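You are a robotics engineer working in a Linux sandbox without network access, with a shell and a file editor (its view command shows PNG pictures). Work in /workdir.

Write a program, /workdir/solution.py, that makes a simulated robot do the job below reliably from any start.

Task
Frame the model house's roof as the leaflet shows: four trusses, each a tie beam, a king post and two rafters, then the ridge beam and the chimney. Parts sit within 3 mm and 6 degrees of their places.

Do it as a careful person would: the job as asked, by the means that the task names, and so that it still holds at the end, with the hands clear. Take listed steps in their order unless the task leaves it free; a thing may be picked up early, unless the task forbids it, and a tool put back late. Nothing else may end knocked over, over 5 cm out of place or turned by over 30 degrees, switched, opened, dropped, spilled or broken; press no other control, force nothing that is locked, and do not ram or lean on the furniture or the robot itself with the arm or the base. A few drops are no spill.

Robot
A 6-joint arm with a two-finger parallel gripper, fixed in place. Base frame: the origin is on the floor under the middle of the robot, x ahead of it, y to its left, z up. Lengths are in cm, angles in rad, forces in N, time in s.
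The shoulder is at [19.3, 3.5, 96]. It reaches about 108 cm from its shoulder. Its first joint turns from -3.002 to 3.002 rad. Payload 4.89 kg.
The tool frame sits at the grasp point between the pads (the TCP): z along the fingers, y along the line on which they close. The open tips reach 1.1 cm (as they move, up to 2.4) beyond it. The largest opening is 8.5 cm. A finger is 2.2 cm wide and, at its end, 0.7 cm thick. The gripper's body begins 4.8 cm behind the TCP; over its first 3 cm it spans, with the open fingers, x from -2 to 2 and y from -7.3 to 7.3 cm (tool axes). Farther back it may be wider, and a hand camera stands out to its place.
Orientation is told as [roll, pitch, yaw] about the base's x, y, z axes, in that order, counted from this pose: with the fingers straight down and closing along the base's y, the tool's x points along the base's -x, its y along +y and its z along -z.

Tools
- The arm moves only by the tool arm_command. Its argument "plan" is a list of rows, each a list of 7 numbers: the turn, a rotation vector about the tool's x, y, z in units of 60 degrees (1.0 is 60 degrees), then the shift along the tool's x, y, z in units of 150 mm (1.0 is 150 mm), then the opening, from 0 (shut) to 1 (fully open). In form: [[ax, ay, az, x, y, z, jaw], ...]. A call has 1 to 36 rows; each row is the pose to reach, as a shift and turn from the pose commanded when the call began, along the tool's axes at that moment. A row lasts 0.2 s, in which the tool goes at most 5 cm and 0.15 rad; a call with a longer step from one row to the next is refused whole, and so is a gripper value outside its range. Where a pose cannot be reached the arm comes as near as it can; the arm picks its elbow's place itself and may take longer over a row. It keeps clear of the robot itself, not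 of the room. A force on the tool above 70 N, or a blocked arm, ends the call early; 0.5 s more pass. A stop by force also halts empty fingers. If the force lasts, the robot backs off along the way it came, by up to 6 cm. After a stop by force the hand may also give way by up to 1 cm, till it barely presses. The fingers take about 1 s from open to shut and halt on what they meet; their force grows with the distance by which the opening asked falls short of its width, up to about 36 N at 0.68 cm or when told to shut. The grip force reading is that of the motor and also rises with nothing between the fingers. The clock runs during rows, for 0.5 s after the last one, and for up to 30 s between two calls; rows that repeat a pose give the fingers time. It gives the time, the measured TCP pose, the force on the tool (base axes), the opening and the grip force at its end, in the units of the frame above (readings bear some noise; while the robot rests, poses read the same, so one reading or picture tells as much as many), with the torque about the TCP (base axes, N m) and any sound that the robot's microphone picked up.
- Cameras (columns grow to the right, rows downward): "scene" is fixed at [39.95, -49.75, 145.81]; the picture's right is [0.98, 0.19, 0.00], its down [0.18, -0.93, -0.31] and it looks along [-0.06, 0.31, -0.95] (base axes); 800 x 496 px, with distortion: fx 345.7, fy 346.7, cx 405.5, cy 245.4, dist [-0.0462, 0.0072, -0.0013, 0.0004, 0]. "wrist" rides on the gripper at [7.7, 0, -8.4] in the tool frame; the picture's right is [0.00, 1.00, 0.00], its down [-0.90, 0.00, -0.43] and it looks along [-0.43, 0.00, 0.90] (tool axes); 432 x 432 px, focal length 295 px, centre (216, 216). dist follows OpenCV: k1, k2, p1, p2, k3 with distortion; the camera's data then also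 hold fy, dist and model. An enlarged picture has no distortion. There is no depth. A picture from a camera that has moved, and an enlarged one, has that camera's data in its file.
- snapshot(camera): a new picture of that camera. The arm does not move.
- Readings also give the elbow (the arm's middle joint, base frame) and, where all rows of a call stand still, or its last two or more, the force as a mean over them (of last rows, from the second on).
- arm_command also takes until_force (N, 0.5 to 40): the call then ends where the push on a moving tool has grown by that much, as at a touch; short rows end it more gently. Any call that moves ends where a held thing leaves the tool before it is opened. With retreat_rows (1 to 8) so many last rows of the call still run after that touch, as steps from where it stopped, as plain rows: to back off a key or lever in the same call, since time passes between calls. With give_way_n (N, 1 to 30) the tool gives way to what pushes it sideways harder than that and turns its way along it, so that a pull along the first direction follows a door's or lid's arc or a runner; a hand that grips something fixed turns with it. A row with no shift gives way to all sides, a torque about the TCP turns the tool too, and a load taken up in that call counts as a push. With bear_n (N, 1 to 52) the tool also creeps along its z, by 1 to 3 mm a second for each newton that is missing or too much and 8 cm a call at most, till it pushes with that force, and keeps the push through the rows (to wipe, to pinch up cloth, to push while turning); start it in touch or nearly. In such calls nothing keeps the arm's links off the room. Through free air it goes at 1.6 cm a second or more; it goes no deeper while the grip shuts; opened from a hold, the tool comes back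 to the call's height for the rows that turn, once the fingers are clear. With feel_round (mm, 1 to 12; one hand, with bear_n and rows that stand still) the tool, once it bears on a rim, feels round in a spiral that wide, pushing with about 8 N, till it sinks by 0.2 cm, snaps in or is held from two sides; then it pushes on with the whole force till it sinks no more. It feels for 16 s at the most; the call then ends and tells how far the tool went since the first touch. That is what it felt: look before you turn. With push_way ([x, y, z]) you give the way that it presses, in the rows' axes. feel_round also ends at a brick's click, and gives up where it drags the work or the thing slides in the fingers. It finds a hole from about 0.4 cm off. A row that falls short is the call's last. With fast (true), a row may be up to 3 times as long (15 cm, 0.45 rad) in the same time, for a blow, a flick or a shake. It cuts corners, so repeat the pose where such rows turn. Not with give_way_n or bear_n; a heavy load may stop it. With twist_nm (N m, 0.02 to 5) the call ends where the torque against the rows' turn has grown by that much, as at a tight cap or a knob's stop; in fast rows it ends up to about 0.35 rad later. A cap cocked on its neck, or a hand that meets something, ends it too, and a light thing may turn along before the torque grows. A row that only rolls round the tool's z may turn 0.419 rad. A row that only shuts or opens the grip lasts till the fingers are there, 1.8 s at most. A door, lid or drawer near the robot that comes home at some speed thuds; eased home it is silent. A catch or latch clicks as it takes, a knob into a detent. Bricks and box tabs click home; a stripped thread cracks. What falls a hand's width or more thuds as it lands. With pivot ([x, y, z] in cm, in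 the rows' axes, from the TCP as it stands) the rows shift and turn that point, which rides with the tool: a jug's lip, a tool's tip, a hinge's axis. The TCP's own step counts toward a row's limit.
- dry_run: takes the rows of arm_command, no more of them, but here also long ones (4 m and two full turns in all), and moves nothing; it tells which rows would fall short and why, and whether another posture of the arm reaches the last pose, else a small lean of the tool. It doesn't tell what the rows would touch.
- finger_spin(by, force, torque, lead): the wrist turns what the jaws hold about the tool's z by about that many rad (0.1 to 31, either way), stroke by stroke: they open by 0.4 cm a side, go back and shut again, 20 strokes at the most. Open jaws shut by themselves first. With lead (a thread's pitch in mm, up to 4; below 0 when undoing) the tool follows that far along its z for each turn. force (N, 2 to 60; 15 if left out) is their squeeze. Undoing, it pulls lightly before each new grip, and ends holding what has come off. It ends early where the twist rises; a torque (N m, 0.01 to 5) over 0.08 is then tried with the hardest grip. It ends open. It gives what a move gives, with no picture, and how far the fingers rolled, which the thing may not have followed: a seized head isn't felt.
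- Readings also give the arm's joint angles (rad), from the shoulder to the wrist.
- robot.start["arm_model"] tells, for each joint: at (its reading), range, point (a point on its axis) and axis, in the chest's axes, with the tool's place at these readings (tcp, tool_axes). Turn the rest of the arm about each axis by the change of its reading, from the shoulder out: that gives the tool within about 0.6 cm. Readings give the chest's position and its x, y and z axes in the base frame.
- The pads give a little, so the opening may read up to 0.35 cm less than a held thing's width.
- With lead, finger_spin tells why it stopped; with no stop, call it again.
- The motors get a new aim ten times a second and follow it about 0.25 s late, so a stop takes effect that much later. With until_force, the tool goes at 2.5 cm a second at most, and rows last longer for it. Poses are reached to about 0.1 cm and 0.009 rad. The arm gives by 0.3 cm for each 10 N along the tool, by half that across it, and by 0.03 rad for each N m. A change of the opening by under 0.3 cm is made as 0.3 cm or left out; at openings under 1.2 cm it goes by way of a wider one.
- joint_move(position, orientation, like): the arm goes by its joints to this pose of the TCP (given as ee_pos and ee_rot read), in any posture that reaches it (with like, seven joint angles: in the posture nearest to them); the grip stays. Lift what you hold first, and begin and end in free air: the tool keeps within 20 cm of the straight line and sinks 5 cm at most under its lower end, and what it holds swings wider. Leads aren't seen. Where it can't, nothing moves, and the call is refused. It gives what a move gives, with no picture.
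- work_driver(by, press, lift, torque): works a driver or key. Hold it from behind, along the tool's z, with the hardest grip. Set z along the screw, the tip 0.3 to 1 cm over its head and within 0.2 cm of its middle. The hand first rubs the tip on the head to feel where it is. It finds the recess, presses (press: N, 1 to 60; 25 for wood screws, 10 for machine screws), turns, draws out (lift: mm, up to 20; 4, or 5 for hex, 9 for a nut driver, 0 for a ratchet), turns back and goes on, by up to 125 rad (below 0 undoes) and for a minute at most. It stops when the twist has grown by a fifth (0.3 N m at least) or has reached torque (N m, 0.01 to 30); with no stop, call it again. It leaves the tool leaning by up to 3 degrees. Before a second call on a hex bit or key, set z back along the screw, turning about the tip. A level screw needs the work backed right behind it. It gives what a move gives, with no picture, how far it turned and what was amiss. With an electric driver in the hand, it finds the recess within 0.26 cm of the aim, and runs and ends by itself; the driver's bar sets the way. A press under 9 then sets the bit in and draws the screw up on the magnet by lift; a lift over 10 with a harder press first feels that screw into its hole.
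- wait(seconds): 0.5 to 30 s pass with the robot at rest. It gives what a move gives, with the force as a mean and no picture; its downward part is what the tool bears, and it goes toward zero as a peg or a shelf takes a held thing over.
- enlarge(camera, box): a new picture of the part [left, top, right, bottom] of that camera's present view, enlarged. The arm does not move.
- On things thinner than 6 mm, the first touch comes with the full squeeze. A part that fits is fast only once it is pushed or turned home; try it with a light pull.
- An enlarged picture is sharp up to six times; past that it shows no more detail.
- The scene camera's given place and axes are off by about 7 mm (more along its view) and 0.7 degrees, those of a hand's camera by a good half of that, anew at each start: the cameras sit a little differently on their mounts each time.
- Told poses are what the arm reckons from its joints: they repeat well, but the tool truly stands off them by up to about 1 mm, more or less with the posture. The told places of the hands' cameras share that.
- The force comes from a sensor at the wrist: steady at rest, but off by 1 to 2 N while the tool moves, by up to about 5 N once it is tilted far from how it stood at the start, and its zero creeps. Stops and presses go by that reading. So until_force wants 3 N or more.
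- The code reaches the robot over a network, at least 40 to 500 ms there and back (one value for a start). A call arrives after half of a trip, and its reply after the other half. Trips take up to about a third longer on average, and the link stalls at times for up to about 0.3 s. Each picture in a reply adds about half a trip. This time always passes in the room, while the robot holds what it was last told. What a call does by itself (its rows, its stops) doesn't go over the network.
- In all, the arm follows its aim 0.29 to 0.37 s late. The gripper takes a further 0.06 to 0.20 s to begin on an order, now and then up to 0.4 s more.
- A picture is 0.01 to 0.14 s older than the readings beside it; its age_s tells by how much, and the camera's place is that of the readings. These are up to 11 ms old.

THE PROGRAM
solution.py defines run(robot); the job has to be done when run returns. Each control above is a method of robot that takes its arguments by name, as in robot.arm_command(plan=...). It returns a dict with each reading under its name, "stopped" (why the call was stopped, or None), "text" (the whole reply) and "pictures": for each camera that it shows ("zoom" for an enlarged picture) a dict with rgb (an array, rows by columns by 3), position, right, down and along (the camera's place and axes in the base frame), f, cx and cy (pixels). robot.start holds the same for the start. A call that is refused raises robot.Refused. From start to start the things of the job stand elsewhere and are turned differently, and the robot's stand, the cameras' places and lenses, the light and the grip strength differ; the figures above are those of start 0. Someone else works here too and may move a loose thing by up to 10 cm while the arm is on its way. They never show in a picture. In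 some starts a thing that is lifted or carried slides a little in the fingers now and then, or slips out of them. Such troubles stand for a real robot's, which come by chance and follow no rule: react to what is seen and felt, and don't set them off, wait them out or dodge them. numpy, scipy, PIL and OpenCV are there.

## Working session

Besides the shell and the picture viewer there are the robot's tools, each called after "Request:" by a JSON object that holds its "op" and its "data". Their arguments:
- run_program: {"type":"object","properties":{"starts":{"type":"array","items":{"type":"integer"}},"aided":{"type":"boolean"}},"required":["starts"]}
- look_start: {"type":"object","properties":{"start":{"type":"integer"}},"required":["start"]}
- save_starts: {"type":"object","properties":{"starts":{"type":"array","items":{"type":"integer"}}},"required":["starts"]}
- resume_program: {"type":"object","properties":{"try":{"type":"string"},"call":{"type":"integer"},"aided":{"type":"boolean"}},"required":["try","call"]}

Start 0 reads:
t: 0.0
ee_pos: [32.67, -48.86, 99.55]
ee_rot: [0.0, 0.0, 0.0]
wrist_force: [0.0, 0.0, 0.0]
wrist_torque: [0.0, 0.0, 0.0]
finger_gap: 8.51
grasp_force: 0.0
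joint angles: [-1.314, 0.176, 0.0, 1.763, 1.939, 1.571, -1.314]
elbow: [8.6, -6.99, 137.8]
chest position: [-0.01, -0.01, 95.99]
chest axes: [[1.0, 0.0, 0.0], [0.0, 1.0, 0.0], [0.0, 0.0, 1.0]]
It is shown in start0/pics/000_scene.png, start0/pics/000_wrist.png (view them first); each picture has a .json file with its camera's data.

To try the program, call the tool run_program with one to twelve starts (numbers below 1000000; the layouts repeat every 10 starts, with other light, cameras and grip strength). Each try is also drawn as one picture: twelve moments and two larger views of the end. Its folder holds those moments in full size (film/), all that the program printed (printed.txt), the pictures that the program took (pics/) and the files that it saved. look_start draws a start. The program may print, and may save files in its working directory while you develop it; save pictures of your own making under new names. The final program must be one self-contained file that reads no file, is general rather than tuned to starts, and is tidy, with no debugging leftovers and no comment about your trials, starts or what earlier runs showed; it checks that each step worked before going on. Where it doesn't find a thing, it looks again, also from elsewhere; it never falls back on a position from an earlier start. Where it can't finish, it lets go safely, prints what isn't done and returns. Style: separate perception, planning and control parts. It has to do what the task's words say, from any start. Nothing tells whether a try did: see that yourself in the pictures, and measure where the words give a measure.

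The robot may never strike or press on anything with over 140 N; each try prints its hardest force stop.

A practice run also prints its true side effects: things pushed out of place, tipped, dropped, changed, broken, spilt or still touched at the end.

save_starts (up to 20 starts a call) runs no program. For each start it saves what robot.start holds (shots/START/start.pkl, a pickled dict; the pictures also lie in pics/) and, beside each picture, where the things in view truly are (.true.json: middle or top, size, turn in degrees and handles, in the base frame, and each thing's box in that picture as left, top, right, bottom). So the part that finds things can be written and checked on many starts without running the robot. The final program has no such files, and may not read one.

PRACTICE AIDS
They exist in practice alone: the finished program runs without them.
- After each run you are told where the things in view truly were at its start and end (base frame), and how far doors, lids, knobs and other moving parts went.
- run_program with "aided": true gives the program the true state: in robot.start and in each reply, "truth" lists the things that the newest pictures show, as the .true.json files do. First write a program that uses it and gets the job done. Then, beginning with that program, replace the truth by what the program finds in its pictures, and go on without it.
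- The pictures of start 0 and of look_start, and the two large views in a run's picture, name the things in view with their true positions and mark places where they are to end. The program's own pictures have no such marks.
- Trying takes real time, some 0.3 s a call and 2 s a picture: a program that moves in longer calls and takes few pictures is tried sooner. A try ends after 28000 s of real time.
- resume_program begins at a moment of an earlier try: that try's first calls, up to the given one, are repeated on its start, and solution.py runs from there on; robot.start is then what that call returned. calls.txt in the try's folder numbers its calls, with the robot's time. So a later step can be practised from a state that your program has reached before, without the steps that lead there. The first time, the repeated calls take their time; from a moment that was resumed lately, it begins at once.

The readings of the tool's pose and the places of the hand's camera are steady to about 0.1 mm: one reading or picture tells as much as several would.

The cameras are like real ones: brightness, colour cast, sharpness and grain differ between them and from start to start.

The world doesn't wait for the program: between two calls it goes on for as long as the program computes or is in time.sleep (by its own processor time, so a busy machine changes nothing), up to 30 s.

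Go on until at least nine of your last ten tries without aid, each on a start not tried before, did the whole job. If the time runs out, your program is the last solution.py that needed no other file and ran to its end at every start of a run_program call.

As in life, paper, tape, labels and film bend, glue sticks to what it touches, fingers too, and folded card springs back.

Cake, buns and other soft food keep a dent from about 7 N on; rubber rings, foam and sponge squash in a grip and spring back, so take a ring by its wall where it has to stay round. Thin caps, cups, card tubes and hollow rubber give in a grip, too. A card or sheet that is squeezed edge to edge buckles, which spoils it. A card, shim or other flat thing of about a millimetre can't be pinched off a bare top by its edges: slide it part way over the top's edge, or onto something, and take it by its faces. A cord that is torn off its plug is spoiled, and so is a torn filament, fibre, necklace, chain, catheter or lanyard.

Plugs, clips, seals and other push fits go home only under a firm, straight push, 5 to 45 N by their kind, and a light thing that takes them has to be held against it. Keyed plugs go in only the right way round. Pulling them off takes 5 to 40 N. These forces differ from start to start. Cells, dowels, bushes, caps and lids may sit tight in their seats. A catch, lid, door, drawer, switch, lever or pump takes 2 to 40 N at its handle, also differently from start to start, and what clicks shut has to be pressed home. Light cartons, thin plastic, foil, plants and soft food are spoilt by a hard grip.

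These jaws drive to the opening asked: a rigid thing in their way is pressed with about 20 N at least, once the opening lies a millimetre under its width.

```bash
cd /workdir; ls -laR . | head -50; cat start0/pics/*.json; nproc; free -g; python3 -c "import cv2, numpy, scipy; print(cv2.__version__, numpy.__version__, scipy.__version__)"
```

```text
.:
total 16
drwxr-xr-x  4 agent agent 4096 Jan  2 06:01 .
drwxr-xr-x 22 root  root  4096 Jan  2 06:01 ..
drwxr-xr-x  2 agent agent 4096 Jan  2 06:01 pics
drwxr-xr-x  3 agent agent 4096 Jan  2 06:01 start0

./pics:
total 8
drwxr-xr-x 2 agent agent 4096 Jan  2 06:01 .
drwxr-xr-x 4 agent agent 4096 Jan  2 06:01 ..

./start0:
total 12
drwxr-xr-x 3 agent agent 4096 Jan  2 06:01 .
drwxr-xr-x 4 agent agent 4096 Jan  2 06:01 ..
drwxr-xr-x 2 agent agent 4096 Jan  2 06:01 pics

./start0/pics:
total 812
drwxr-xr-x 2 agent agent   4096 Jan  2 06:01 .
drwxr-xr-x 3 agent agent   4096 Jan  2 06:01 ..
-rw-r--r-- 1 agent agent    275 Jan  1  1970 000_scene.json
-rw-r--r-- 1 agent agent 570382 Jan  1  1970 000_scene.png
-rw-r--r-- 1 agent agent    195 Jan  1  1970 000_wrist.json
-rw-r--r-- 1 agent agent 238918 Jan  1  1970 000_wrist.png
{"position": [39.95, -49.75, 145.81], "right": [0.9813, 0.1926, 0.0], "down": [0.1828, -0.9316, -0.3142], "along": [-0.0605, 0.3083, -0.9494], "f": 345.7, "cx": 405.5, "cy": 245.4, "fy": 346.7, "dist": [-0.0462, 0.0072, -0.0013, 0.0004, 0], "model": "radial", "age_s": 0.083}{"position": [25.08, -48.8, 107.93], "right": [0.0019, 1.0, -0.0009], "down": [0.9016, -0.0014, 0.4324], "along": [0.4324, -0.0016, -0.9016], "f": 294.8, "cx": 216.0, "cy": 216.0, "age_s": 0.032}2
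               total        used        free      shared  buff/cache   available
Mem:               3           0           3           0           0           3
Swap:              0           0           0
4.12.0 2.3.5 1.16.1
```

View /workdir/start0/pics/000_scene.png

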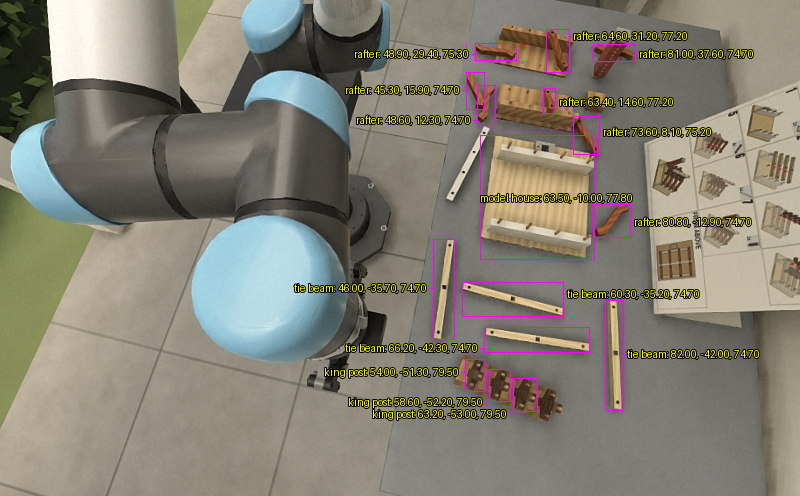

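View /workdir/start0/pics/000_wrist.png

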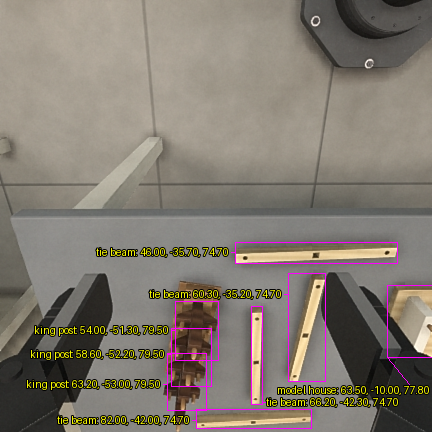

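Request:
{"op": "save_starts", "data": {"starts": [0,1,2,3,4,5,6,7,8,9]}}

```text
shots/0: start.pkl, pics/000_scene.true.json, pics/000_wrist.true.json
shots/1: start.pkl, pics/000_scene.true.json, pics/000_wrist.true.json
shots/2: start.pkl, pics/000_scene.true.json, pics/000_wrist.true.json
shots/3: start.pkl, pics/000_scene.true.json, pics/000_wrist.true.json
shots/4: start.pkl, pics/000_scene.true.json, pics/000_wrist.true.json
shots/5: start.pkl, pics/000_scene.true.json, pics/000_wrist.true.json
shots/6: start.pkl, pics/000_scene.true.json, pics/000_wrist.true.json
shots/7: start.pkl, pics/000_scene.true.json, pics/000_wrist.true.json
shots/8: start.pkl, pics/000_scene.true.json, pics/000_wrist.true.json
shots/9: start.pkl, pics/000_scene.true.json, pics/000_wrist.true.json
```

```bash
cd /workdir; ls -R shots/0; cat shots/0/pics/000_scene.true.json; echo; python3 -c "
import pickle
d=pickle.load(open('shots/0/start.pkl','rb'))
for k,v in d.items():
    if k=='pictures':
        for c,p in v.items():
            print(c,{a:(b if a!='rgb' else b.shape) for a,b in p.items()})
    else: print(k,v)
"
```

```text
shots/0:
pics
start.pkl

shots/0/pics:
000_scene.json
000_scene.png
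000_scene.true.json
000_wrist.json
000_wrist.png
000_wrist.true.json
{"time_s": 0.0, "things": [{"name": "model house", "centre": [63.5, -10.0, 77.8], "size": [26.5, 23.0, 7.7], "yaw": -90.0, "tilt": 0, "foot_top_z": [74.0, 81.7], "box": [480, 135, 594, 259]}, {"name": "rafter", "centre": [73.6, 8.1, 75.2], "size": [9.5, 1.4, 5.2], "yaw": 121.0, "tilt": 26, "foot_top_z": [70.8, 79.6], "box": [573, 116, 599, 154]}, {"name": "rafter", "centre": [48.6, 12.3, 74.7], "size": [9.5, 1.4, 5.2], "yaw": 59.0, "tilt": 90, "foot_top_z": [74.0, 75.4], "box": [477, 85, 495, 123]}, {"name": "rafter", "centre": [63.4, 14.6, 77.2], "size": [9.5, 1.4, 5.2], "yaw": 90.0, "tilt": 0, "foot_top_z": [74.6, 79.8], "box": [543, 88, 555, 113]}, {"name": "rafter", "centre": [80.8, -12.9, 74.7], "size": [9.5, 1.4, 5.2], "yaw": 27.0, "tilt": 90, "foot_top_z": [74.0, 75.4], "box": [593, 204, 630, 237]}, {"name": "rafter", "centre": [45.3, 15.9, 74.7], "size": [9.5, 1.4, 5.2], "yaw": -91.0, "tilt": 90, "foot_top_z": [74.0, 75.4], "box": [466, 72, 484, 109]}, {"name": "rafter", "centre": [64.6, 31.2, 77.2], "size": [9.5, 1.4, 5.2], "yaw": -49.0, "tilt": 0, "foot_top_z": [74.6, 79.8], "box": [546, 29, 569, 72]}, {"name": "rafter", "centre": [48.9, 29.4, 75.3], "size": [9.5, 1.4, 5.2], "yaw": 145.0, "tilt": 87, "foot_top_z": [74.0, 76.5], "box": [475, 43, 516, 60]}, {"name": "rafter", "centre": [81.0, 37.6, 74.7], "size": [9.5, 1.4, 5.2], "yaw": -26.0, "tilt": 90, "foot_top_z": [74.0, 75.4], "box": [593, 44, 635, 61]}, {"name": "tie beam", "centre": [60.3, -35.2, 74.7], "size": [20.8, 1.4, 1.4], "yaw": -3.0, "tilt": 0, "foot_top_z": [74.0, 75.4], "box": [462, 282, 563, 316]}, {"name": "king post", "centre": [54.0, -51.3, 79.5], "size": [5.4, 1.4, 9.8], "yaw": -100.0, "tilt": 0, "foot_top_z": [74.6, 84.4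], "box": [465, 359, 485, 391]}, {"name": "tie beam", "centre": [46.0, -35.7, 74.7], "size": [20.8, 1.4, 1.4], "yaw": -88.0, "tilt": 0, "foot_top_z": [74.0, 75.4], "box": [433, 239, 454, 339]}, {"name": "king post", "centre": [58.6, -52.2, 79.5], "size": [5.4, 1.4, 9.8], "yaw": -100.0, "tilt": 0, "foot_top_z": [74.6, 84.4], "box": [489, 369, 510, 401]}, {"name": "tie beam", "centre": [82.0, -42.0, 74.7], "size": [20.8, 1.4, 1.4], "yaw": -85.0, "tilt": 0, "foot_top_z": [74.0, 75.4], "box": [605, 300, 623, 410]}, {"name": "king post", "centre": [63.2, -53.0, 79.5], "size": [5.4, 1.4, 9.8], "yaw": -100.0, "tilt": 0, "foot_top_z": [74.6, 84.4], "box": [513, 378, 537, 411]}, {"name": "tie beam", "centre": [66.2, -42.3, 74.7], "size": [20.8, 1.4, 1.4], "yaw": 3.0, "tilt": 0, "foot_top_z": [74.0, 75.4], "box": [484, 327, 589, 352]}]}
stopped None
text t: 0.0
ee_pos: [32.67, -48.86, 99.55]
ee_rot: [0.0, 0.0, 0.0]
wrist_force: [0.0, 0.0, 0.0]
wrist_torque: [0.0, 0.0, 0.0]
finger_gap: 8.51
grasp_force: 0.0
joint angles: [-1.314, 0.176, 0.0, 1.763, 1.939, 1.571, -1.314]
elbow: [8.6, -6.99, 137.8]
chest position: [-0.01, -0.01, 95.99]
chest axes: [[1.0, 0.0, 0.0], [0.0, 1.0, 0.0], [0.0, 0.0, 1.0]]
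t 0.0
ee_pos [32.67, -48.86, 99.55]
ee_rot [0.0, 0.0, 0.0]
wrist_force [0.0, 0.0, 0.0]
wrist_torque [0.0, 0.0, 0.0]
finger_gap 8.51
grasp_force 0.0
joint angles [-1.314, 0.176, 0.0, 1.763, 1.939, 1.571, -1.314]
elbow [8.6, -6.99, 137.8]
chest position [-0.01, -0.01, 95.99]
chest axes [[1.0, 0.0, 0.0], [0.0, 1.0, 0.0], [0.0, 0.0, 1.0]]
scene {'position': array([ 39.95, -49.75, 145.81]), 'right': array([0.9813, 0.1926, 0.    ]), 'down': array([ 0.1828, -0.9316, -0.3142]), 'along': array([-0.0605,  0.3083, -0.9494]), 'f': 345.7, 'cx': 405.5, 'cy': 245.4, 'fy': 346.7, 'dist': array([-0.0462,  0.0072, -0.0013,  0.0004,  0.    ]), 'model': 'radial', 'age_s': 0.083, 'rgb': (496, 800, 3)}
wrist {'position': array([ 25.08, -48.8 , 107.93]), 'right': array([ 1.9e-03,  1.0e+00, -9.0e-04]), 'down': array([ 0.9016, -0.0014,  0.4324]), 'along': array([ 0.4324, -0.0016, -0.9016]), 'f': 294.8, 'cx': 216.0, 'cy': 216.0, 'age_s': 0.032, 'rgb': (432, 432, 3)}
arm_model {'at': [-1.31423, 0.17575, 0.0, 1.76296, 1.93941, 1.5701, -1.31423], 'range': [[-2.96706, 2.96706], [-1.65806, 1.95477], [0.0, 0.0], [0.03491, 2.86234], [-1.15192, 4.76475], [-2.96706, 2.96706], [-3.05433, 3.05433]], 'point': [[6.0, 0.0, 0.0], [19.35, 3.5, 0.0], [19.35, 3.5, 0.0], [8.56, -7.01, 41.85], [17.84, -42.39, 27.75], [30.13, -39.17, 27.75], [32.67, -48.85, 17.76]], 'axis': [[0.0, 0.0, 1.0], [0.9673, 0.2537, 0.0], [0.0, 0.0, 0.0], [0.9673, 0.2537, 0.0], [-0.9673, -0.2537, 0.0], [-0.2537, 0.9673, -0.0008], [0.0008, -0.0006, -1.0]], 'slides': [False, False, False, False, False, False, False], 'tcp': [32.68, -48.86, 3.55], 'tool_axes': [[-1.0, 0.0001, -0.0008], [0.0001, 1.0, -0.0006], [0.0008, -0.0006, -1.0]]}
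```

View /workdir/shots/0/pics/000_scene.png

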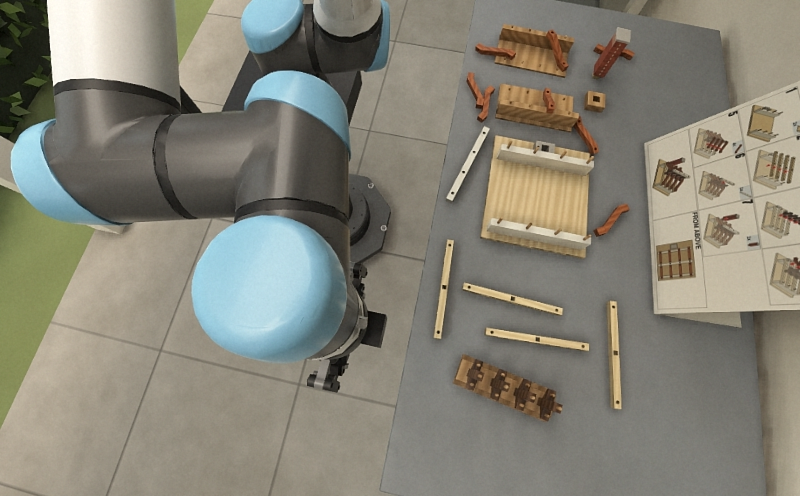

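```bash
cd /workdir; mkdir -p v; python3 -c "
import cv2, numpy as np
ims=[cv2.imread(f'shots/{i}/pics/000_scene.png') for i in range(10)]
cv2.imwrite('v/a.png',np.vstack([np.hstack(ims[0:2]),np.hstack(ims[2:4]),np.hstack(ims[4:6])]))
cv2.imwrite('v/b.png',np.vstack([np.hstack(ims[6:8]),np.hstack(ims[8:10])]))
"
python3 - <<'E'
import json,pickle
for i in range(10):
    d=pickle.load(open(f'/workdir/shots/{i}/start.pkl','rb'))
    print('---',i,d['ee_pos'],d['ee_rot'],d['pictures']['scene']['position'],d['pictures']['scene']['along'],d['pictures']['scene']['f'],d['pictures']['wrist']['f'],d['pictures']['wrist']['rgb'].shape, d['chest position'], d['arm_model']['point'][1])
    for t in json.load(open(f'/workdir/shots/{i}/pics/000_scene.true.json'))['things']:
        print('  ',t['name'],t['centre'],t['size'],t['yaw'],t['tilt'],t['foot_top_z'], {k:v for k,v in t.items() if k not in('name','centre','size','yaw','tilt','foot_top_z','box')})
E
```

```text
--- 0 [32.67, -48.86, 99.55] [0.0, 0.0, 0.0] [ 39.95 -49.75 145.81] [-0.0605  0.3083 -0.9494] 345.7 294.8 (432, 432, 3) [-0.01, -0.01, 95.99] [19.35, 3.5, 0.0]
   model house [63.5, -10.0, 77.8] [26.5, 23.0, 7.7] -90.0 0 [74.0, 81.7] {}
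   rafter [73.6, 8.1, 75.2] [9.5, 1.4, 5.2] 121.0 26 [70.8, 79.6] {}
   rafter [48.6, 12.3, 74.7] [9.5, 1.4, 5.2] 59.0 90 [74.0, 75.4] {}
   rafter [63.4, 14.6, 77.2] [9.5, 1.4, 5.2] 90.0 0 [74.6, 79.8] {}
   rafter [80.8, -12.9, 74.7] [9.5, 1.4, 5.2] 27.0 90 [74.0, 75.4] {}
   rafter [45.3, 15.9, 74.7] [9.5, 1.4, 5.2] -91.0 90 [74.0, 75.4] {}
   rafter [64.6, 31.2, 77.2] [9.5, 1.4, 5.2] -49.0 0 [74.6, 79.8] {}
   rafter [48.9, 29.4, 75.3] [9.5, 1.4, 5.2] 145.0 87 [74.0, 76.5] {}
   rafter [81.0, 37.6, 74.7] [9.5, 1.4, 5.2] -26.0 90 [74.0, 75.4] {}
   tie beam [60.3, -35.2, 74.7] [20.8, 1.4, 1.4] -3.0 0 [74.0, 75.4] {}
   king post [54.0, -51.3, 79.5] [5.4, 1.4, 9.8] -100.0 0 [74.6, 84.4] {}
   tie beam [46.0, -35.7, 74.7] [20.8, 1.4, 1.4] -88.0 0 [74.0, 75.4] {}
   king post [58.6, -52.2, 79.5] [5.4, 1.4, 9.8] -100.0 0 [74.6, 84.4] {}
   tie beam [82.0, -42.0, 74.7] [20.8, 1.4, 1.4] -85.0 0 [74.0, 75.4] {}
   king post [63.2, -53.0, 79.5] [5.4, 1.4, 9.8] -100.0 0 [74.6, 84.4] {}
   tie beam [66.2, -42.3, 74.7] [20.8, 1.4, 1.4] 3.0 0 [74.0, 75.4] {}
--- 1 [53.19, 17.61, 107.81] [-0.002, 0.0, -0.002] [  5.63  65.09 146.56] [ 0.689   0.0973 -0.7182] 296.1 294.8 (432, 432, 3) [0.0, -0.01, 95.99] [4.78, 13.75, 0.0]
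   model house [62.2, 46.6, 77.8] [26.5, 23.0, 7.7] 140.0 0 [74.0, 81.7] {}
   rafter [30.4, 48.5, 75.2] [9.5, 1.4, 5.2] -95.0 97 [73.6, 76.8] {}
   rafter [40.7, 43.4, 74.7] [9.5, 1.4, 5.2] -45.0 90 [74.0, 75.4] {}
   rafter [41.5, 64.6, 75.3] [9.5, 1.4, 5.2] 103.0 90 [74.6, 76.0] {}
   rafter [15.6, 53.7, 74.7] [9.5, 1.4, 5.2] -22.0 90 [74.0, 75.4] {}
   rafter [15.9, 79.0, 74.7] [9.5, 1.4, 5.2] -70.0 90 [74.0, 75.4] {}
   rafter [19.9, 61.2, 75.3] [9.5, 1.4, 5.2] -6.0 90 [74.6, 76.0] {}
   rafter [32.5, 82.2, 74.7] [9.5, 1.4, 5.2] -112.0 90 [74.0, 75.4] {}
   rafter [37.8, 73.3, 75.1] [9.5, 1.4, 5.2] 87.0 87 [74.0, 76.2] {}
   tie beam [69.1, 29.7, 74.7] [20.8, 1.4, 1.4] 43.0 0 [74.0, 75.4] {}
   king post [81.3, 13.6, 79.5] [5.4, 1.4, 9.8] -42.0 0 [74.6, 84.4] {}
   tie beam [68.7, 22.3, 74.7] [20.8, 1.4, 1.4] 52.0 0 [74.0, 75.4] {}
   king post [84.5, 17.0, 79.5] [5.4, 1.4, 9.8] -42.0 0 [74.6, 84.4] {}
   tie beam [73.8, 18.2, 74.7] [20.8, 1.4, 1.4] 59.0 0 [74.0, 75.4] {}
   king post [87.7, 20.5, 79.5] [5.4, 1.4, 9.8] -42.0 0 [74.6, 84.4] {}
   tie beam [90.4, 8.0, 74.7] [20.8, 1.4, 1.4] 63.0 0 [74.0, 75.4] {}
--- 2 [61.58, 17.56, 104.72] [0.0, 0.0, 0.0] [ 39.94  64.8  129.8 ] [-0.0802 -0.248  -0.9654] 296.1 294.8 (432, 432, 3) [-0.0, -0.0, 96.01] [4.98, 13.76, 0.0]
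   model house [46.4, 45.7, 77.8] [26.5, 23.0, 7.7] 46.0 0 [74.0, 81.7] {}
   rafter [12.6, 59.6, 75.3] [9.5, 1.4, 5.2] -141.0 89 [74.0, 76.5] {}
   rafter [42.9, 67.0, 74.7] [9.5, 1.4, 5.2] -125.0 90 [74.0, 75.4] {}
   rafter [26.0, 51.2, 74.7] [9.5, 1.4, 5.2] 74.0 90 [74.0, 75.4] {}
   rafter [34.4, 68.9, 74.7] [9.5, 1.4, 5.2] 62.0 90 [74.0, 75.4] {}
   rafter [2.8, 62.8, 74.7] [9.5, 1.4, 5.2] 142.0 90 [74.0, 75.4] {}
   rafter [10.8, 72.1, 77.2] [9.5, 1.4, 5.2] -45.0 0 [74.6, 79.8] {}
   rafter [14.1, 75.5, 77.2] [9.5, 1.4, 5.2] -45.0 0 [74.6, 79.8] {}
   rafter [20.2, 85.1, 75.0] [9.5, 1.4, 5.2] 41.0 90 [74.0, 76.1] {}
   tie beam [53.4, 32.9, 74.7] [20.8, 1.4, 1.4] 45.0 0 [74.0, 75.4] {}
   king post [59.6, 5.8, 79.5] [5.4, 1.4, 9.8] -49.0 0 [74.6, 84.4] {}
   tie beam [69.1, 49.5, 74.7] [20.8, 1.4, 1.4] 119.0 0 [74.0, 75.4] {}
   king post [63.1, 8.9, 79.5] [5.4, 1.4, 9.8] -49.0 0 [74.6, 84.4] {}
   tie beam [56.6, 28.6, 74.7] [20.8, 1.4, 1.4] -132.0 0 [74.0, 75.4] {}
   king post [66.7, 12.0, 79.5] [5.4, 1.4, 9.8] -49.0 0 [74.6, 84.4] {}
   tie beam [58.7, 17.9, 74.7] [20.8, 1.4, 1.4] 43.0 0 [74.0, 75.4] {}
--- 3 [52.89, 18.55, 101.92] [0.0, 0.0, 0.0] [ 21.97  49.91 146.4 ] [-0.0395 -0.1006 -0.9941] 301.7 294.8 (432, 432, 3) [0.01, -0.0, 96.01] [4.53, 13.72, 0.0]
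   model house [46.0, 56.9, 77.8] [26.5, 23.0, 7.7] -42.0 0 [74.0, 81.7] {}
   rafter [57.7, 67.4, 74.7] [9.5, 1.4, 5.2] 106.0 90 [74.0, 75.4] {}
   rafter [26.3, 68.8, 77.2] [9.5, 1.4, 5.2] 127.0 0 [74.6, 79.8] {}
   rafter [38.7, 81.8, 75.0] [9.5, 1.4, 5.2] -7.0 87 [74.0, 76.1] {}
   rafter [31.4, 74.7, 75.8] [9.5, 1.4, 5.2] 81.0 26 [71.4, 80.2] {}
   rafter [14.9, 89.9, 74.7] [9.5, 1.4, 5.2] -161.0 90 [74.0, 75.4] {}
   rafter [19.4, 61.9, 74.7] [9.5, 1.4, 5.2] 134.0 90 [74.0, 75.4] {}
   rafter [12.9, 61.4, 74.7] [9.5, 1.4, 5.2] 123.0 90 [74.0, 75.4] {}
   rafter [31.3, 96.8, 75.1] [9.5, 1.4, 5.2] 98.0 90 [74.0, 76.2] {}
   tie beam [56.2, 41.7, 74.7] [20.8, 1.4, 1.4] 46.0 0 [74.0, 75.4] {}
   king post [77.8, 22.5, 79.5] [5.4, 1.4, 9.8] -27.0 0 [74.6, 84.4] {}
   tie beam [64.7, 39.9, 74.7] [20.8, 1.4, 1.4] 31.0 0 [74.0, 75.4] {}
   king post [80.0, 26.7, 79.5] [5.4, 1.4, 9.8] -27.0 0 [74.6, 84.4] {}
   tie beam [59.6, 22.1, 74.7] [20.8, 1.4, 1.4] 144.0 0 [74.0, 75.4] {}
   king post [82.1, 30.9, 79.5] [5.4, 1.4, 9.8] -27.0 0 [74.6, 84.4] {}
   tie beam [76.3, 40.8, 74.7] [20.8, 1.4, 1.4] 37.0 0 [74.0, 75.4] {}
--- 4 [58.39, 2.55, 101.96] [0.0, 0.0, 0.0] [  5.43  49.96 129.9 ] [ 0.5275 -0.0421 -0.8485] 296.1 294.8 (432, 432, 3) [-0.0, 0.01, 96.02] [8.88, 13.5, 0.0]
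   model house [55.5, 48.5, 77.8] [26.5, 23.0, 7.7] -45.0 0 [74.0, 81.7] {}
   rafter [23.6, 55.9, 74.7] [9.5, 1.4, 5.2] 132.0 90 [74.0, 75.4] {}
   rafter [35.1, 45.8, 74.7] [9.5, 1.4, 5.2] 121.0 90 [74.0, 75.4] {}
   rafter [31.9, 61.4, 75.8] [9.5, 1.4, 5.2] 5.0 26 [71.4, 80.2] {}
   rafter [62.3, 69.0, 74.7] [9.5, 1.4, 5.2] -24.0 90 [74.0, 75.4] {}
   rafter [13.1, 74.8, 74.7] [9.5, 1.4, 5.2] 22.0 90 [74.0, 75.4] {}
   rafter [43.7, 82.1, 74.7] [9.5, 1.4, 5.2] -168.0 90 [74.0, 75.4] {}
   rafter [27.9, 71.9, 75.3] [9.5, 1.4, 5.2] -51.0 90 [74.6, 76.0] {}
   rafter [54.1, 81.7, 74.7] [9.5, 1.4, 5.2] 42.0 90 [74.0, 75.4] {}
   tie beam [62.1, 29.2, 74.7] [20.8, 1.4, 1.4] 41.0 0 [74.0, 75.4] {}
   king post [78.6, 13.0, 79.5] [5.4, 1.4, 9.8] -47.0 0 [74.6, 84.4] {}
   tie beam [74.7, 31.3, 74.7] [20.8, 1.4, 1.4] -126.0 0 [74.0, 75.4] {}
   king post [82.0, 16.2, 79.5] [5.4, 1.4, 9.8] -47.0 0 [74.6, 84.4] {}
   tie beam [84.1, 46.3, 74.7] [20.8, 1.4, 1.4] 132.0 0 [74.0, 75.4] {}
   king post [85.5, 19.4, 79.5] [5.4, 1.4, 9.8] -47.0 0 [74.6, 84.4] {}
   tie beam [79.4, 24.9, 74.7] [20.8, 1.4, 1.4] 37.0 0 [74.0, 75.4] {}
--- 5 [13.45, 62.69, 106.5] [0.0, 0.0, 0.0] [ 22.3  -64.31 146.27] [ 0.3681  0.8447 -0.3886] 406.8 294.8 (432, 432, 3) [-0.0, -0.01, 96.0] [-7.04, 4.5, 0.0]
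   model house [59.7, 44.2, 77.8] [26.5, 23.0, 7.7] -46.0 0 [74.0, 81.7] {}
   rafter [19.0, 57.6, 74.7] [9.5, 1.4, 5.2] 121.0 90 [74.0, 75.4] {}
   rafter [44.3, 80.2, 74.7] [9.5, 1.4, 5.2] 10.0 90 [74.0, 75.4] {}
   rafter [48.7, 58.6, 74.7] [9.5, 1.4, 5.2] 14.0 90 [74.0, 75.4] {}
   rafter [57.9, 69.3, 74.7] [9.5, 1.4, 5.2] 44.0 90 [74.0, 75.4] {}
   rafter [39.8, 80.0, 75.1] [9.5, 1.4, 5.2] -174.0 92 [74.0, 76.1] {}
   rafter [17.5, 56.1, 74.7] [9.5, 1.4, 5.2] 117.0 90 [74.0, 75.4] {}
   rafter [22.8, 78.8, 74.7] [9.5, 1.4, 5.2] -10.0 90 [74.0, 75.4] {}
   rafter [50.8, 75.5, 74.7] [9.5, 1.4, 5.2] 92.0 90 [74.0, 75.4] {}
   tie beam [62.1, 19.1, 74.7] [20.8, 1.4, 1.4] 140.0 0 [74.0, 75.4] {}
   king post [81.9, 18.8, 79.5] [5.4, 1.4, 9.8] -61.0 0 [74.6, 84.4] {}
   tie beam [75.9, 32.0, 74.7] [20.8, 1.4, 1.4] 65.0 0 [74.0, 75.4] {}
   king post [86.0, 21.1, 79.5] [5.4, 1.4, 9.8] -61.0 0 [74.6, 84.4] {}
   tie beam [77.6, 22.9, 74.7] [20.8, 1.4, 1.4] 45.0 0 [74.0, 75.4] {}
   king post [90.1, 23.4, 79.5] [5.4, 1.4, 9.8] -61.0 0 [74.6, 84.4] {}
   tie beam [101.3, 18.0, 74.7] [20.8, 1.4, 1.4] -143.0 0 [74.0, 75.4] {}
--- 6 [55.55, -7.34, 108.0] [0.0, 0.0, 0.002] [  5.48  64.93 145.93] [ 0.5916 -0.0803 -0.8022] 357.5 294.8 (432, 432, 3) [0.0, -0.0, 95.99] [11.61, 12.61, 0.0]
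   model house [52.2, 43.9, 77.8] [26.5, 23.0, 7.7] -42.0 0 [74.0, 81.7] {}
   rafter [24.4, 48.9, 74.7] [9.5, 1.4, 5.2] -49.0 90 [74.0, 75.4] {}
   rafter [35.6, 52.8, 75.0] [9.5, 1.4, 5.2] 38.0 99 [73.9, 76.2] {}
   rafter [56.5, 61.8, 74.7] [9.5, 1.4, 5.2] 83.0 90 [74.0, 75.4] {}
   rafter [27.6, 57.8, 75.3] [9.5, 1.4, 5.2] -164.0 90 [74.6, 76.0] {}
   rafter [11.6, 63.0, 74.7] [9.5, 1.4, 5.2] -143.0 90 [74.0, 75.4] {}
   rafter [21.3, 69.9, 77.2] [9.5, 1.4, 5.2] -48.0 0 [74.6, 79.8] {}
   rafter [19.4, 80.3, 74.7] [9.5, 1.4, 5.2] -165.0 90 [74.0, 75.4] {}
   rafter [22.8, 71.9, 75.3] [9.5, 1.4, 5.2] 0.0 90 [74.6, 76.0] {}
   tie beam [61.4, 26.8, 74.7] [20.8, 1.4, 1.4] -144.0 0 [74.0, 75.4] {}
   king post [76.0, 0.8, 79.5] [5.4, 1.4, 9.8] -25.0 0 [74.6, 84.4] {}
   tie beam [64.8, 20.2, 74.7] [20.8, 1.4, 1.4] 49.0 0 [74.0, 75.4] {}
   king post [78.0, 5.1, 79.5] [5.4, 1.4, 9.8] -25.0 0 [74.6, 84.4] {}
   tie beam [73.7, 20.0, 74.7] [20.8, 1.4, 1.4] -126.0 0 [74.0, 75.4] {}
   king post [80.0, 9.4, 79.5] [5.4, 1.4, 9.8] -25.0 0 [74.6, 84.4] {}
   tie beam [81.3, 40.8, 74.7] [20.8, 1.4, 1.4] -62.0 0 [74.0, 75.4] {}
--- 7 [34.49, 41.94, 106.79] [0.002, 0.0, 0.002] [ 39.98  64.82 146.42] [-0.0256 -0.2196 -0.9752] 420.2 294.8 (432, 432, 3) [-0.01, 0.01, 96.01] [-2.95, 10.51, 0.0]
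   model house [38.8, 49.6, 77.8] [26.5, 23.0, 7.7] -43.0 0 [74.0, 81.7] {}
   rafter [38.9, 76.5, 74.7] [9.5, 1.4, 5.2] -123.0 90 [74.0, 75.4] {}
   rafter [19.8, 64.6, 75.3] [9.5, 1.4, 5.2] -73.0 90 [74.6, 76.0] {}
   rafter [23.0, 64.4, 77.2] [9.5, 1.4, 5.2] 138.0 0 [74.6, 79.8] {}
   rafter [51.3, 64.2, 74.7] [9.5, 1.4, 5.2] 35.0 90 [74.0, 75.4] {}
   rafter [21.6, 92.8, 74.7] [9.5, 1.4, 5.2] -119.0 90 [74.0, 75.4] {}
   rafter [-3.1, 80.2, 74.7] [9.5, 1.4, 5.2] 25.0 90 [74.0, 75.4] {}
   rafter [-0.9, 61.3, 74.7] [9.5, 1.4, 5.2] -23.0 90 [74.0, 75.4] {}
   rafter [12.9, 79.4, 75.8] [9.5, 1.4, 5.2] 37.0 26 [71.4, 80.2] {}
   tie beam [55.4, 30.6, 74.7] [20.8, 1.4, 1.4] 74.0 0 [74.0, 75.4] {}
   king post [61.1, 13.3, 79.5] [5.4, 1.4, 9.8] -53.0 0 [74.6, 84.4] {}
   tie beam [48.5, 14.6, 74.7] [20.8, 1.4, 1.4] -35.0 0 [74.0, 75.4] {}
   king post [64.9, 16.1, 79.5] [5.4, 1.4, 9.8] -53.0 0 [74.6, 84.4] {}
   tie beam [63.8, 49.3, 74.7] [20.8, 1.4, 1.4] -46.0 0 [74.0, 75.4] {}
   king post [68.6, 19.0, 79.5] [5.4, 1.4, 9.8] -53.0 0 [74.6, 84.4] {}
   tie beam [64.2, 25.2, 74.7] [20.8, 1.4, 1.4] 43.0 0 [74.0, 75.4] {}
--- 8 [55.0, -18.95, 99.95] [-0.004, 0.0, 0.002] [ 22.48  64.57 130.09] [ 0.5865 -0.5346 -0.6085] 361.1 294.8 (432, 432, 3) [-0.01, -0.01, 96.0] [14.08, 11.19, 0.0]
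   model house [57.3, -15.3, 77.8] [26.5, 23.0, 7.7] -90.0 0 [74.0, 81.7] {}
   rafter [57.4, 7.1, 75.3] [9.5, 1.4, 5.2] 164.0 90 [74.6, 76.0] {}
   rafter [44.3, 11.9, 74.7] [9.5, 1.4, 5.2] -101.0 90 [74.0, 75.4] {}
   rafter [77.5, -11.2, 74.7] [9.5, 1.4, 5.2] 17.0 90 [74.0, 75.4] {}
   rafter [90.6, 18.3, 74.7] [9.5, 1.4, 5.2] -91.0 90 [74.0, 75.4] {}
   rafter [43.9, 25.0, 75.1] [9.5, 1.4, 5.2] -121.0 109 [72.8, 77.3] {}
   rafter [59.7, 21.6, 75.3] [9.5, 1.4, 5.2] -86.0 90 [74.6, 76.0] {}
   rafter [39.4, 11.8, 74.7] [9.5, 1.4, 5.2] -89.0 90 [74.0, 75.4] {}
   rafter [75.6, 24.2, 74.7] [9.5, 1.4, 5.2] -142.0 90 [74.0, 75.4] {}
   tie beam [56.6, -32.0, 74.7] [20.8, 1.4, 1.4] 6.0 0 [74.0, 75.4] {}
   king post [50.9, -61.6, 79.5] [5.4, 1.4, 9.8] -83.0 0 [74.6, 84.4] {}
   tie beam [77.9, -46.5, 74.7] [20.8, 1.4, 1.4] -100.0 0 [74.0, 75.4] {}
   king post [55.6, -61.0, 79.5] [5.4, 1.4, 9.8] -83.0 0 [74.6, 84.4] {}
   tie beam [41.1, -53.8, 74.7] [20.8, 1.4, 1.4] 101.0 0 [74.0, 75.4] {}
   king post [60.2, -60.5, 79.5] [5.4, 1.4, 9.8] -83.0 0 [74.6, 84.4] {}
   tie beam [62.1, -46.5, 74.7] [20.8, 1.4, 1.4] 3.0 0 [74.0, 75.4] {}
--- 9 [37.48, 51.62, 100.65] [0.0, 0.0, 0.0] [ 21.93 -49.26 145.99] [-0.0726  0.7734 -0.6297] 356.0 294.8 (432, 432, 3) [-0.0, -0.0, 96.0] [-3.9, 9.61, 0.0]
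   model house [52.3, 56.3, 77.8] [26.5, 23.0, 7.7] -40.0 0 [74.0, 81.7] {}
   rafter [15.1, 67.0, 74.7] [9.5, 1.4, 5.2] 59.0 90 [74.0, 75.4] {}
   rafter [30.0, 88.9, 75.3] [9.5, 1.4, 5.2] -42.0 90 [74.6, 76.0] {}
   rafter [59.0, 80.1, 74.7] [9.5, 1.4, 5.2] -46.0 90 [74.0, 75.4] {}
   rafter [48.7, 90.9, 74.7] [9.5, 1.4, 5.2] 87.0 90 [74.0, 75.4] {}
   rafter [26.8, 94.4, 75.3] [9.5, 1.4, 5.2] -171.0 90 [74.6, 76.0] {}
   rafter [18.7, 86.1, 77.2] [9.5, 1.4, 5.2] -44.0 0 [74.6, 79.8] {}
   rafter [21.9, 89.5, 77.2] [9.5, 1.4, 5.2] -44.0 0 [74.6, 79.8] {}
   tie beam [65.7, 43.3, 74.7] [20.8, 1.4, 1.4] 44.0 0 [74.0, 75.4] {}
   king post [77.3, 24.0, 79.5] [5.4, 1.4, 9.8] -70.0 0 [74.6, 84.4] {}
   tie beam [67.2, 40.2, 74.7] [20.8, 1.4, 1.4] 45.0 0 [74.0, 75.4] {}
   king post [81.7, 25.6, 79.5] [5.4, 1.4, 9.8] -70.0 0 [74.6, 84.4] {}
   tie beam [70.0, 37.5, 74.7] [20.8, 1.4, 1.4] 43.0 0 [74.0, 75.4] {}
   king post [86.1, 27.2, 79.5] [5.4, 1.4, 9.8] -70.0 0 [74.6, 84.4] {}
   tie beam [69.8, 27.5, 74.7] [20.8, 1.4, 1.4] 46.0 0 [74.0, 75.4] {}
   king post [90.5, 28.9, 79.5] [5.4, 1.4, 9.8] -70.0 0 [74.6, 84.4] {}
```

View /workdir/v/a.png

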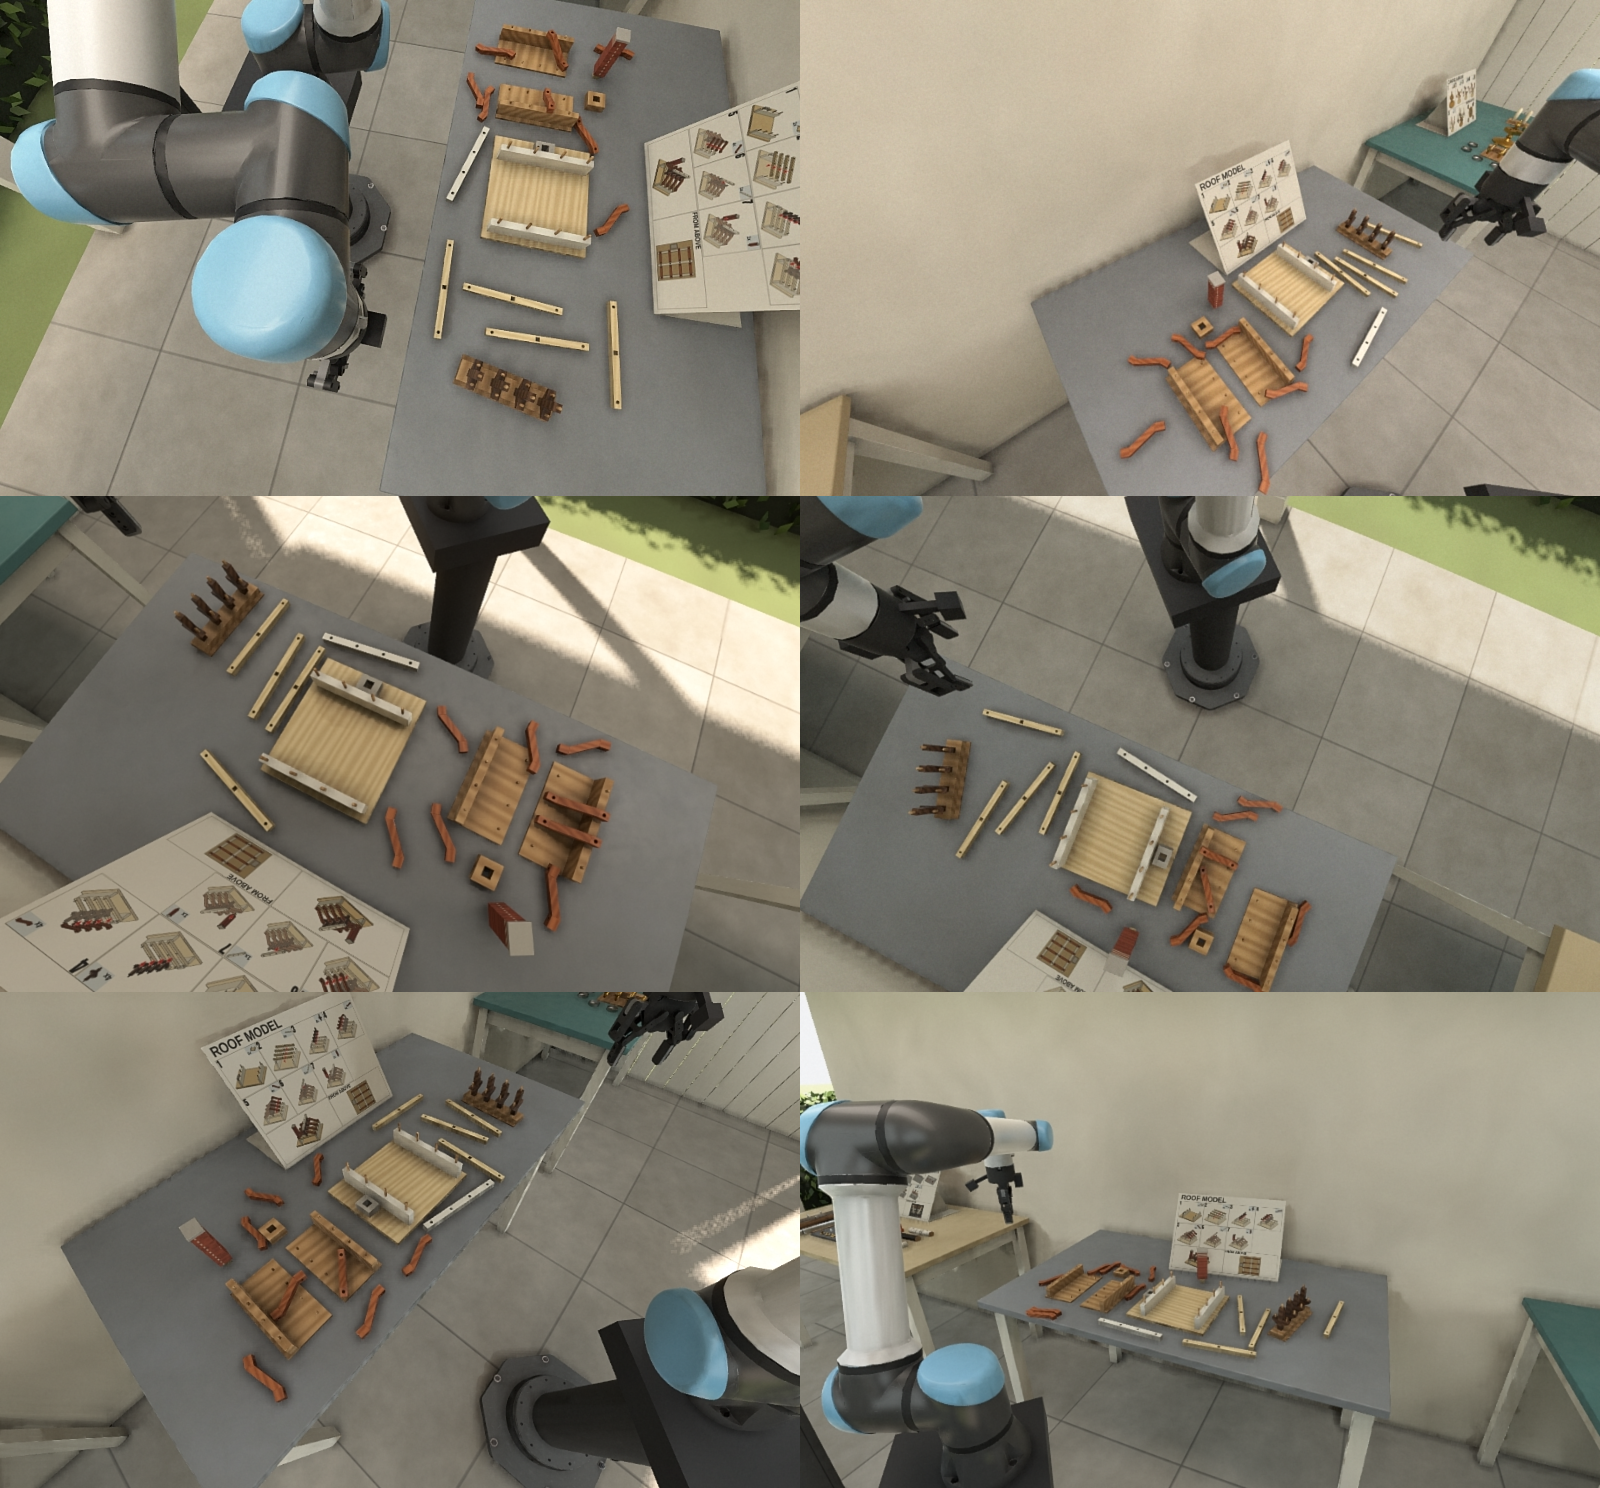

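View /workdir/v/b.png

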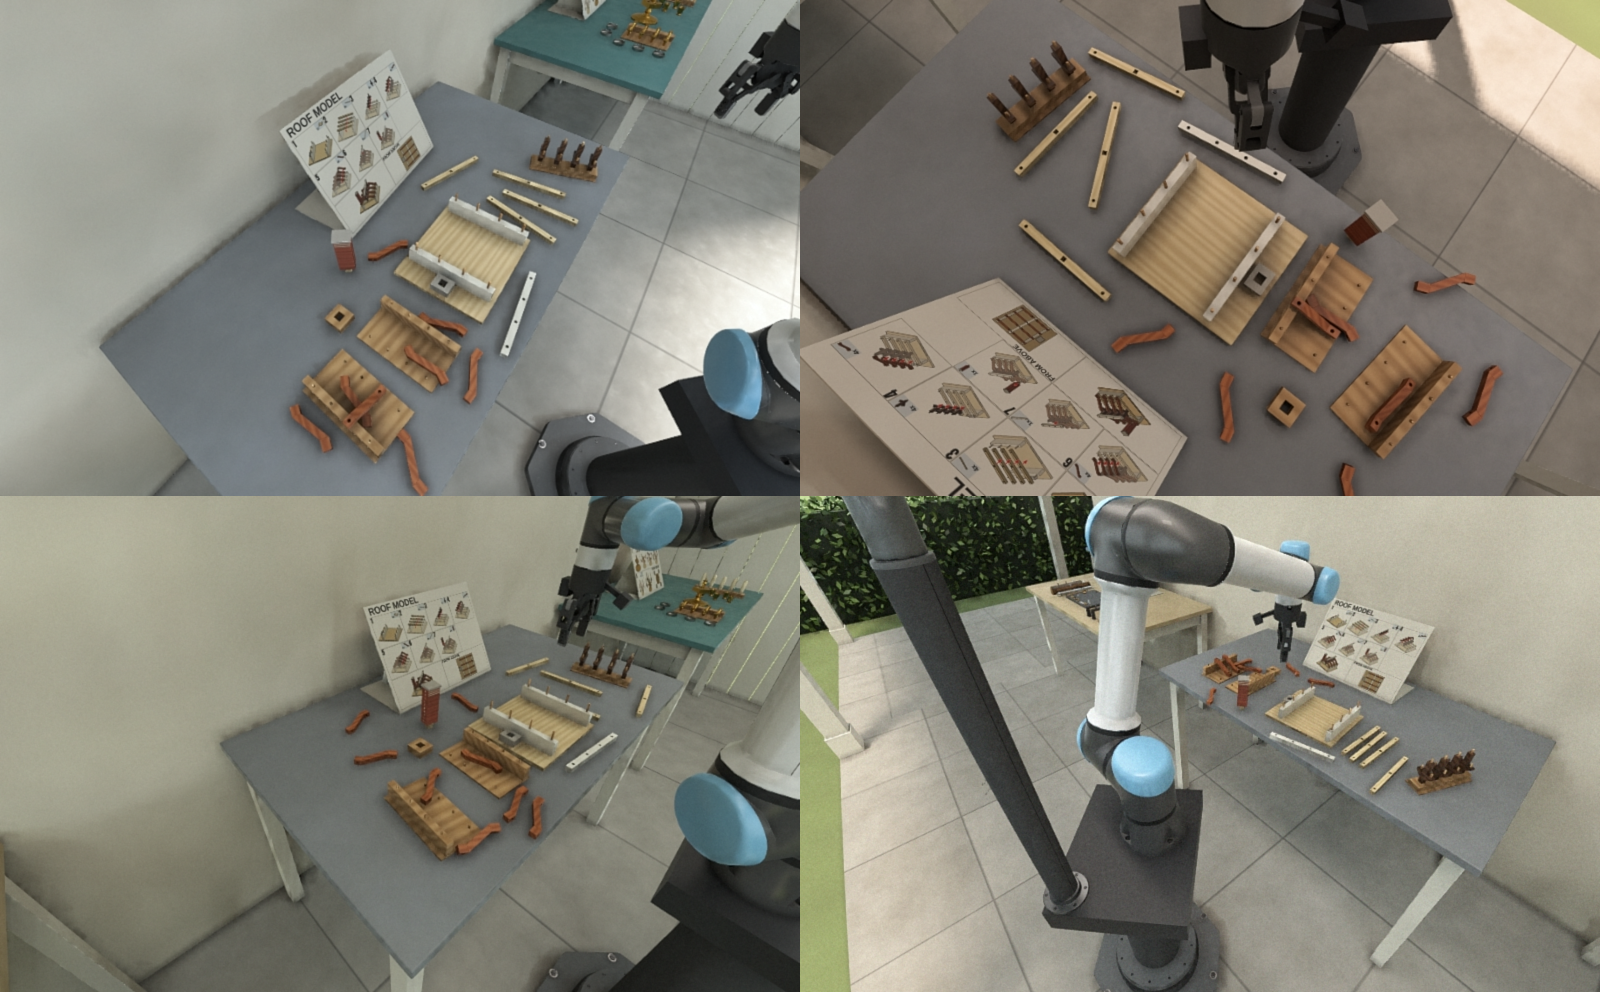

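```bash
cd /workdir; cat > solution.py <<'E'
import numpy as np, pickle, json
def run(robot):
    s=robot.start
    print(json.dumps(s.get('truth'),indent=0)[:100])
    for t in s['truth']['things'] if isinstance(s['truth'],dict) else s['truth']:
        print(t)
    print([m for m in dir(robot) if not m.startswith('_')])
    for box in ([270,40,440,240],[275,90,360,175],[340,50,425,135],[300,150,385,235],[350,110,435,195],[390,190,540,330],[300,290,480,470],[300,215,400,315],[520,130,610,200]):
        r=robot.enlarge(camera='scene',box=box)
        print(r['pictures']['zoom']['rgb'].shape, r['t'])
    print(r['text'])
E
```

```text
(no output)
```

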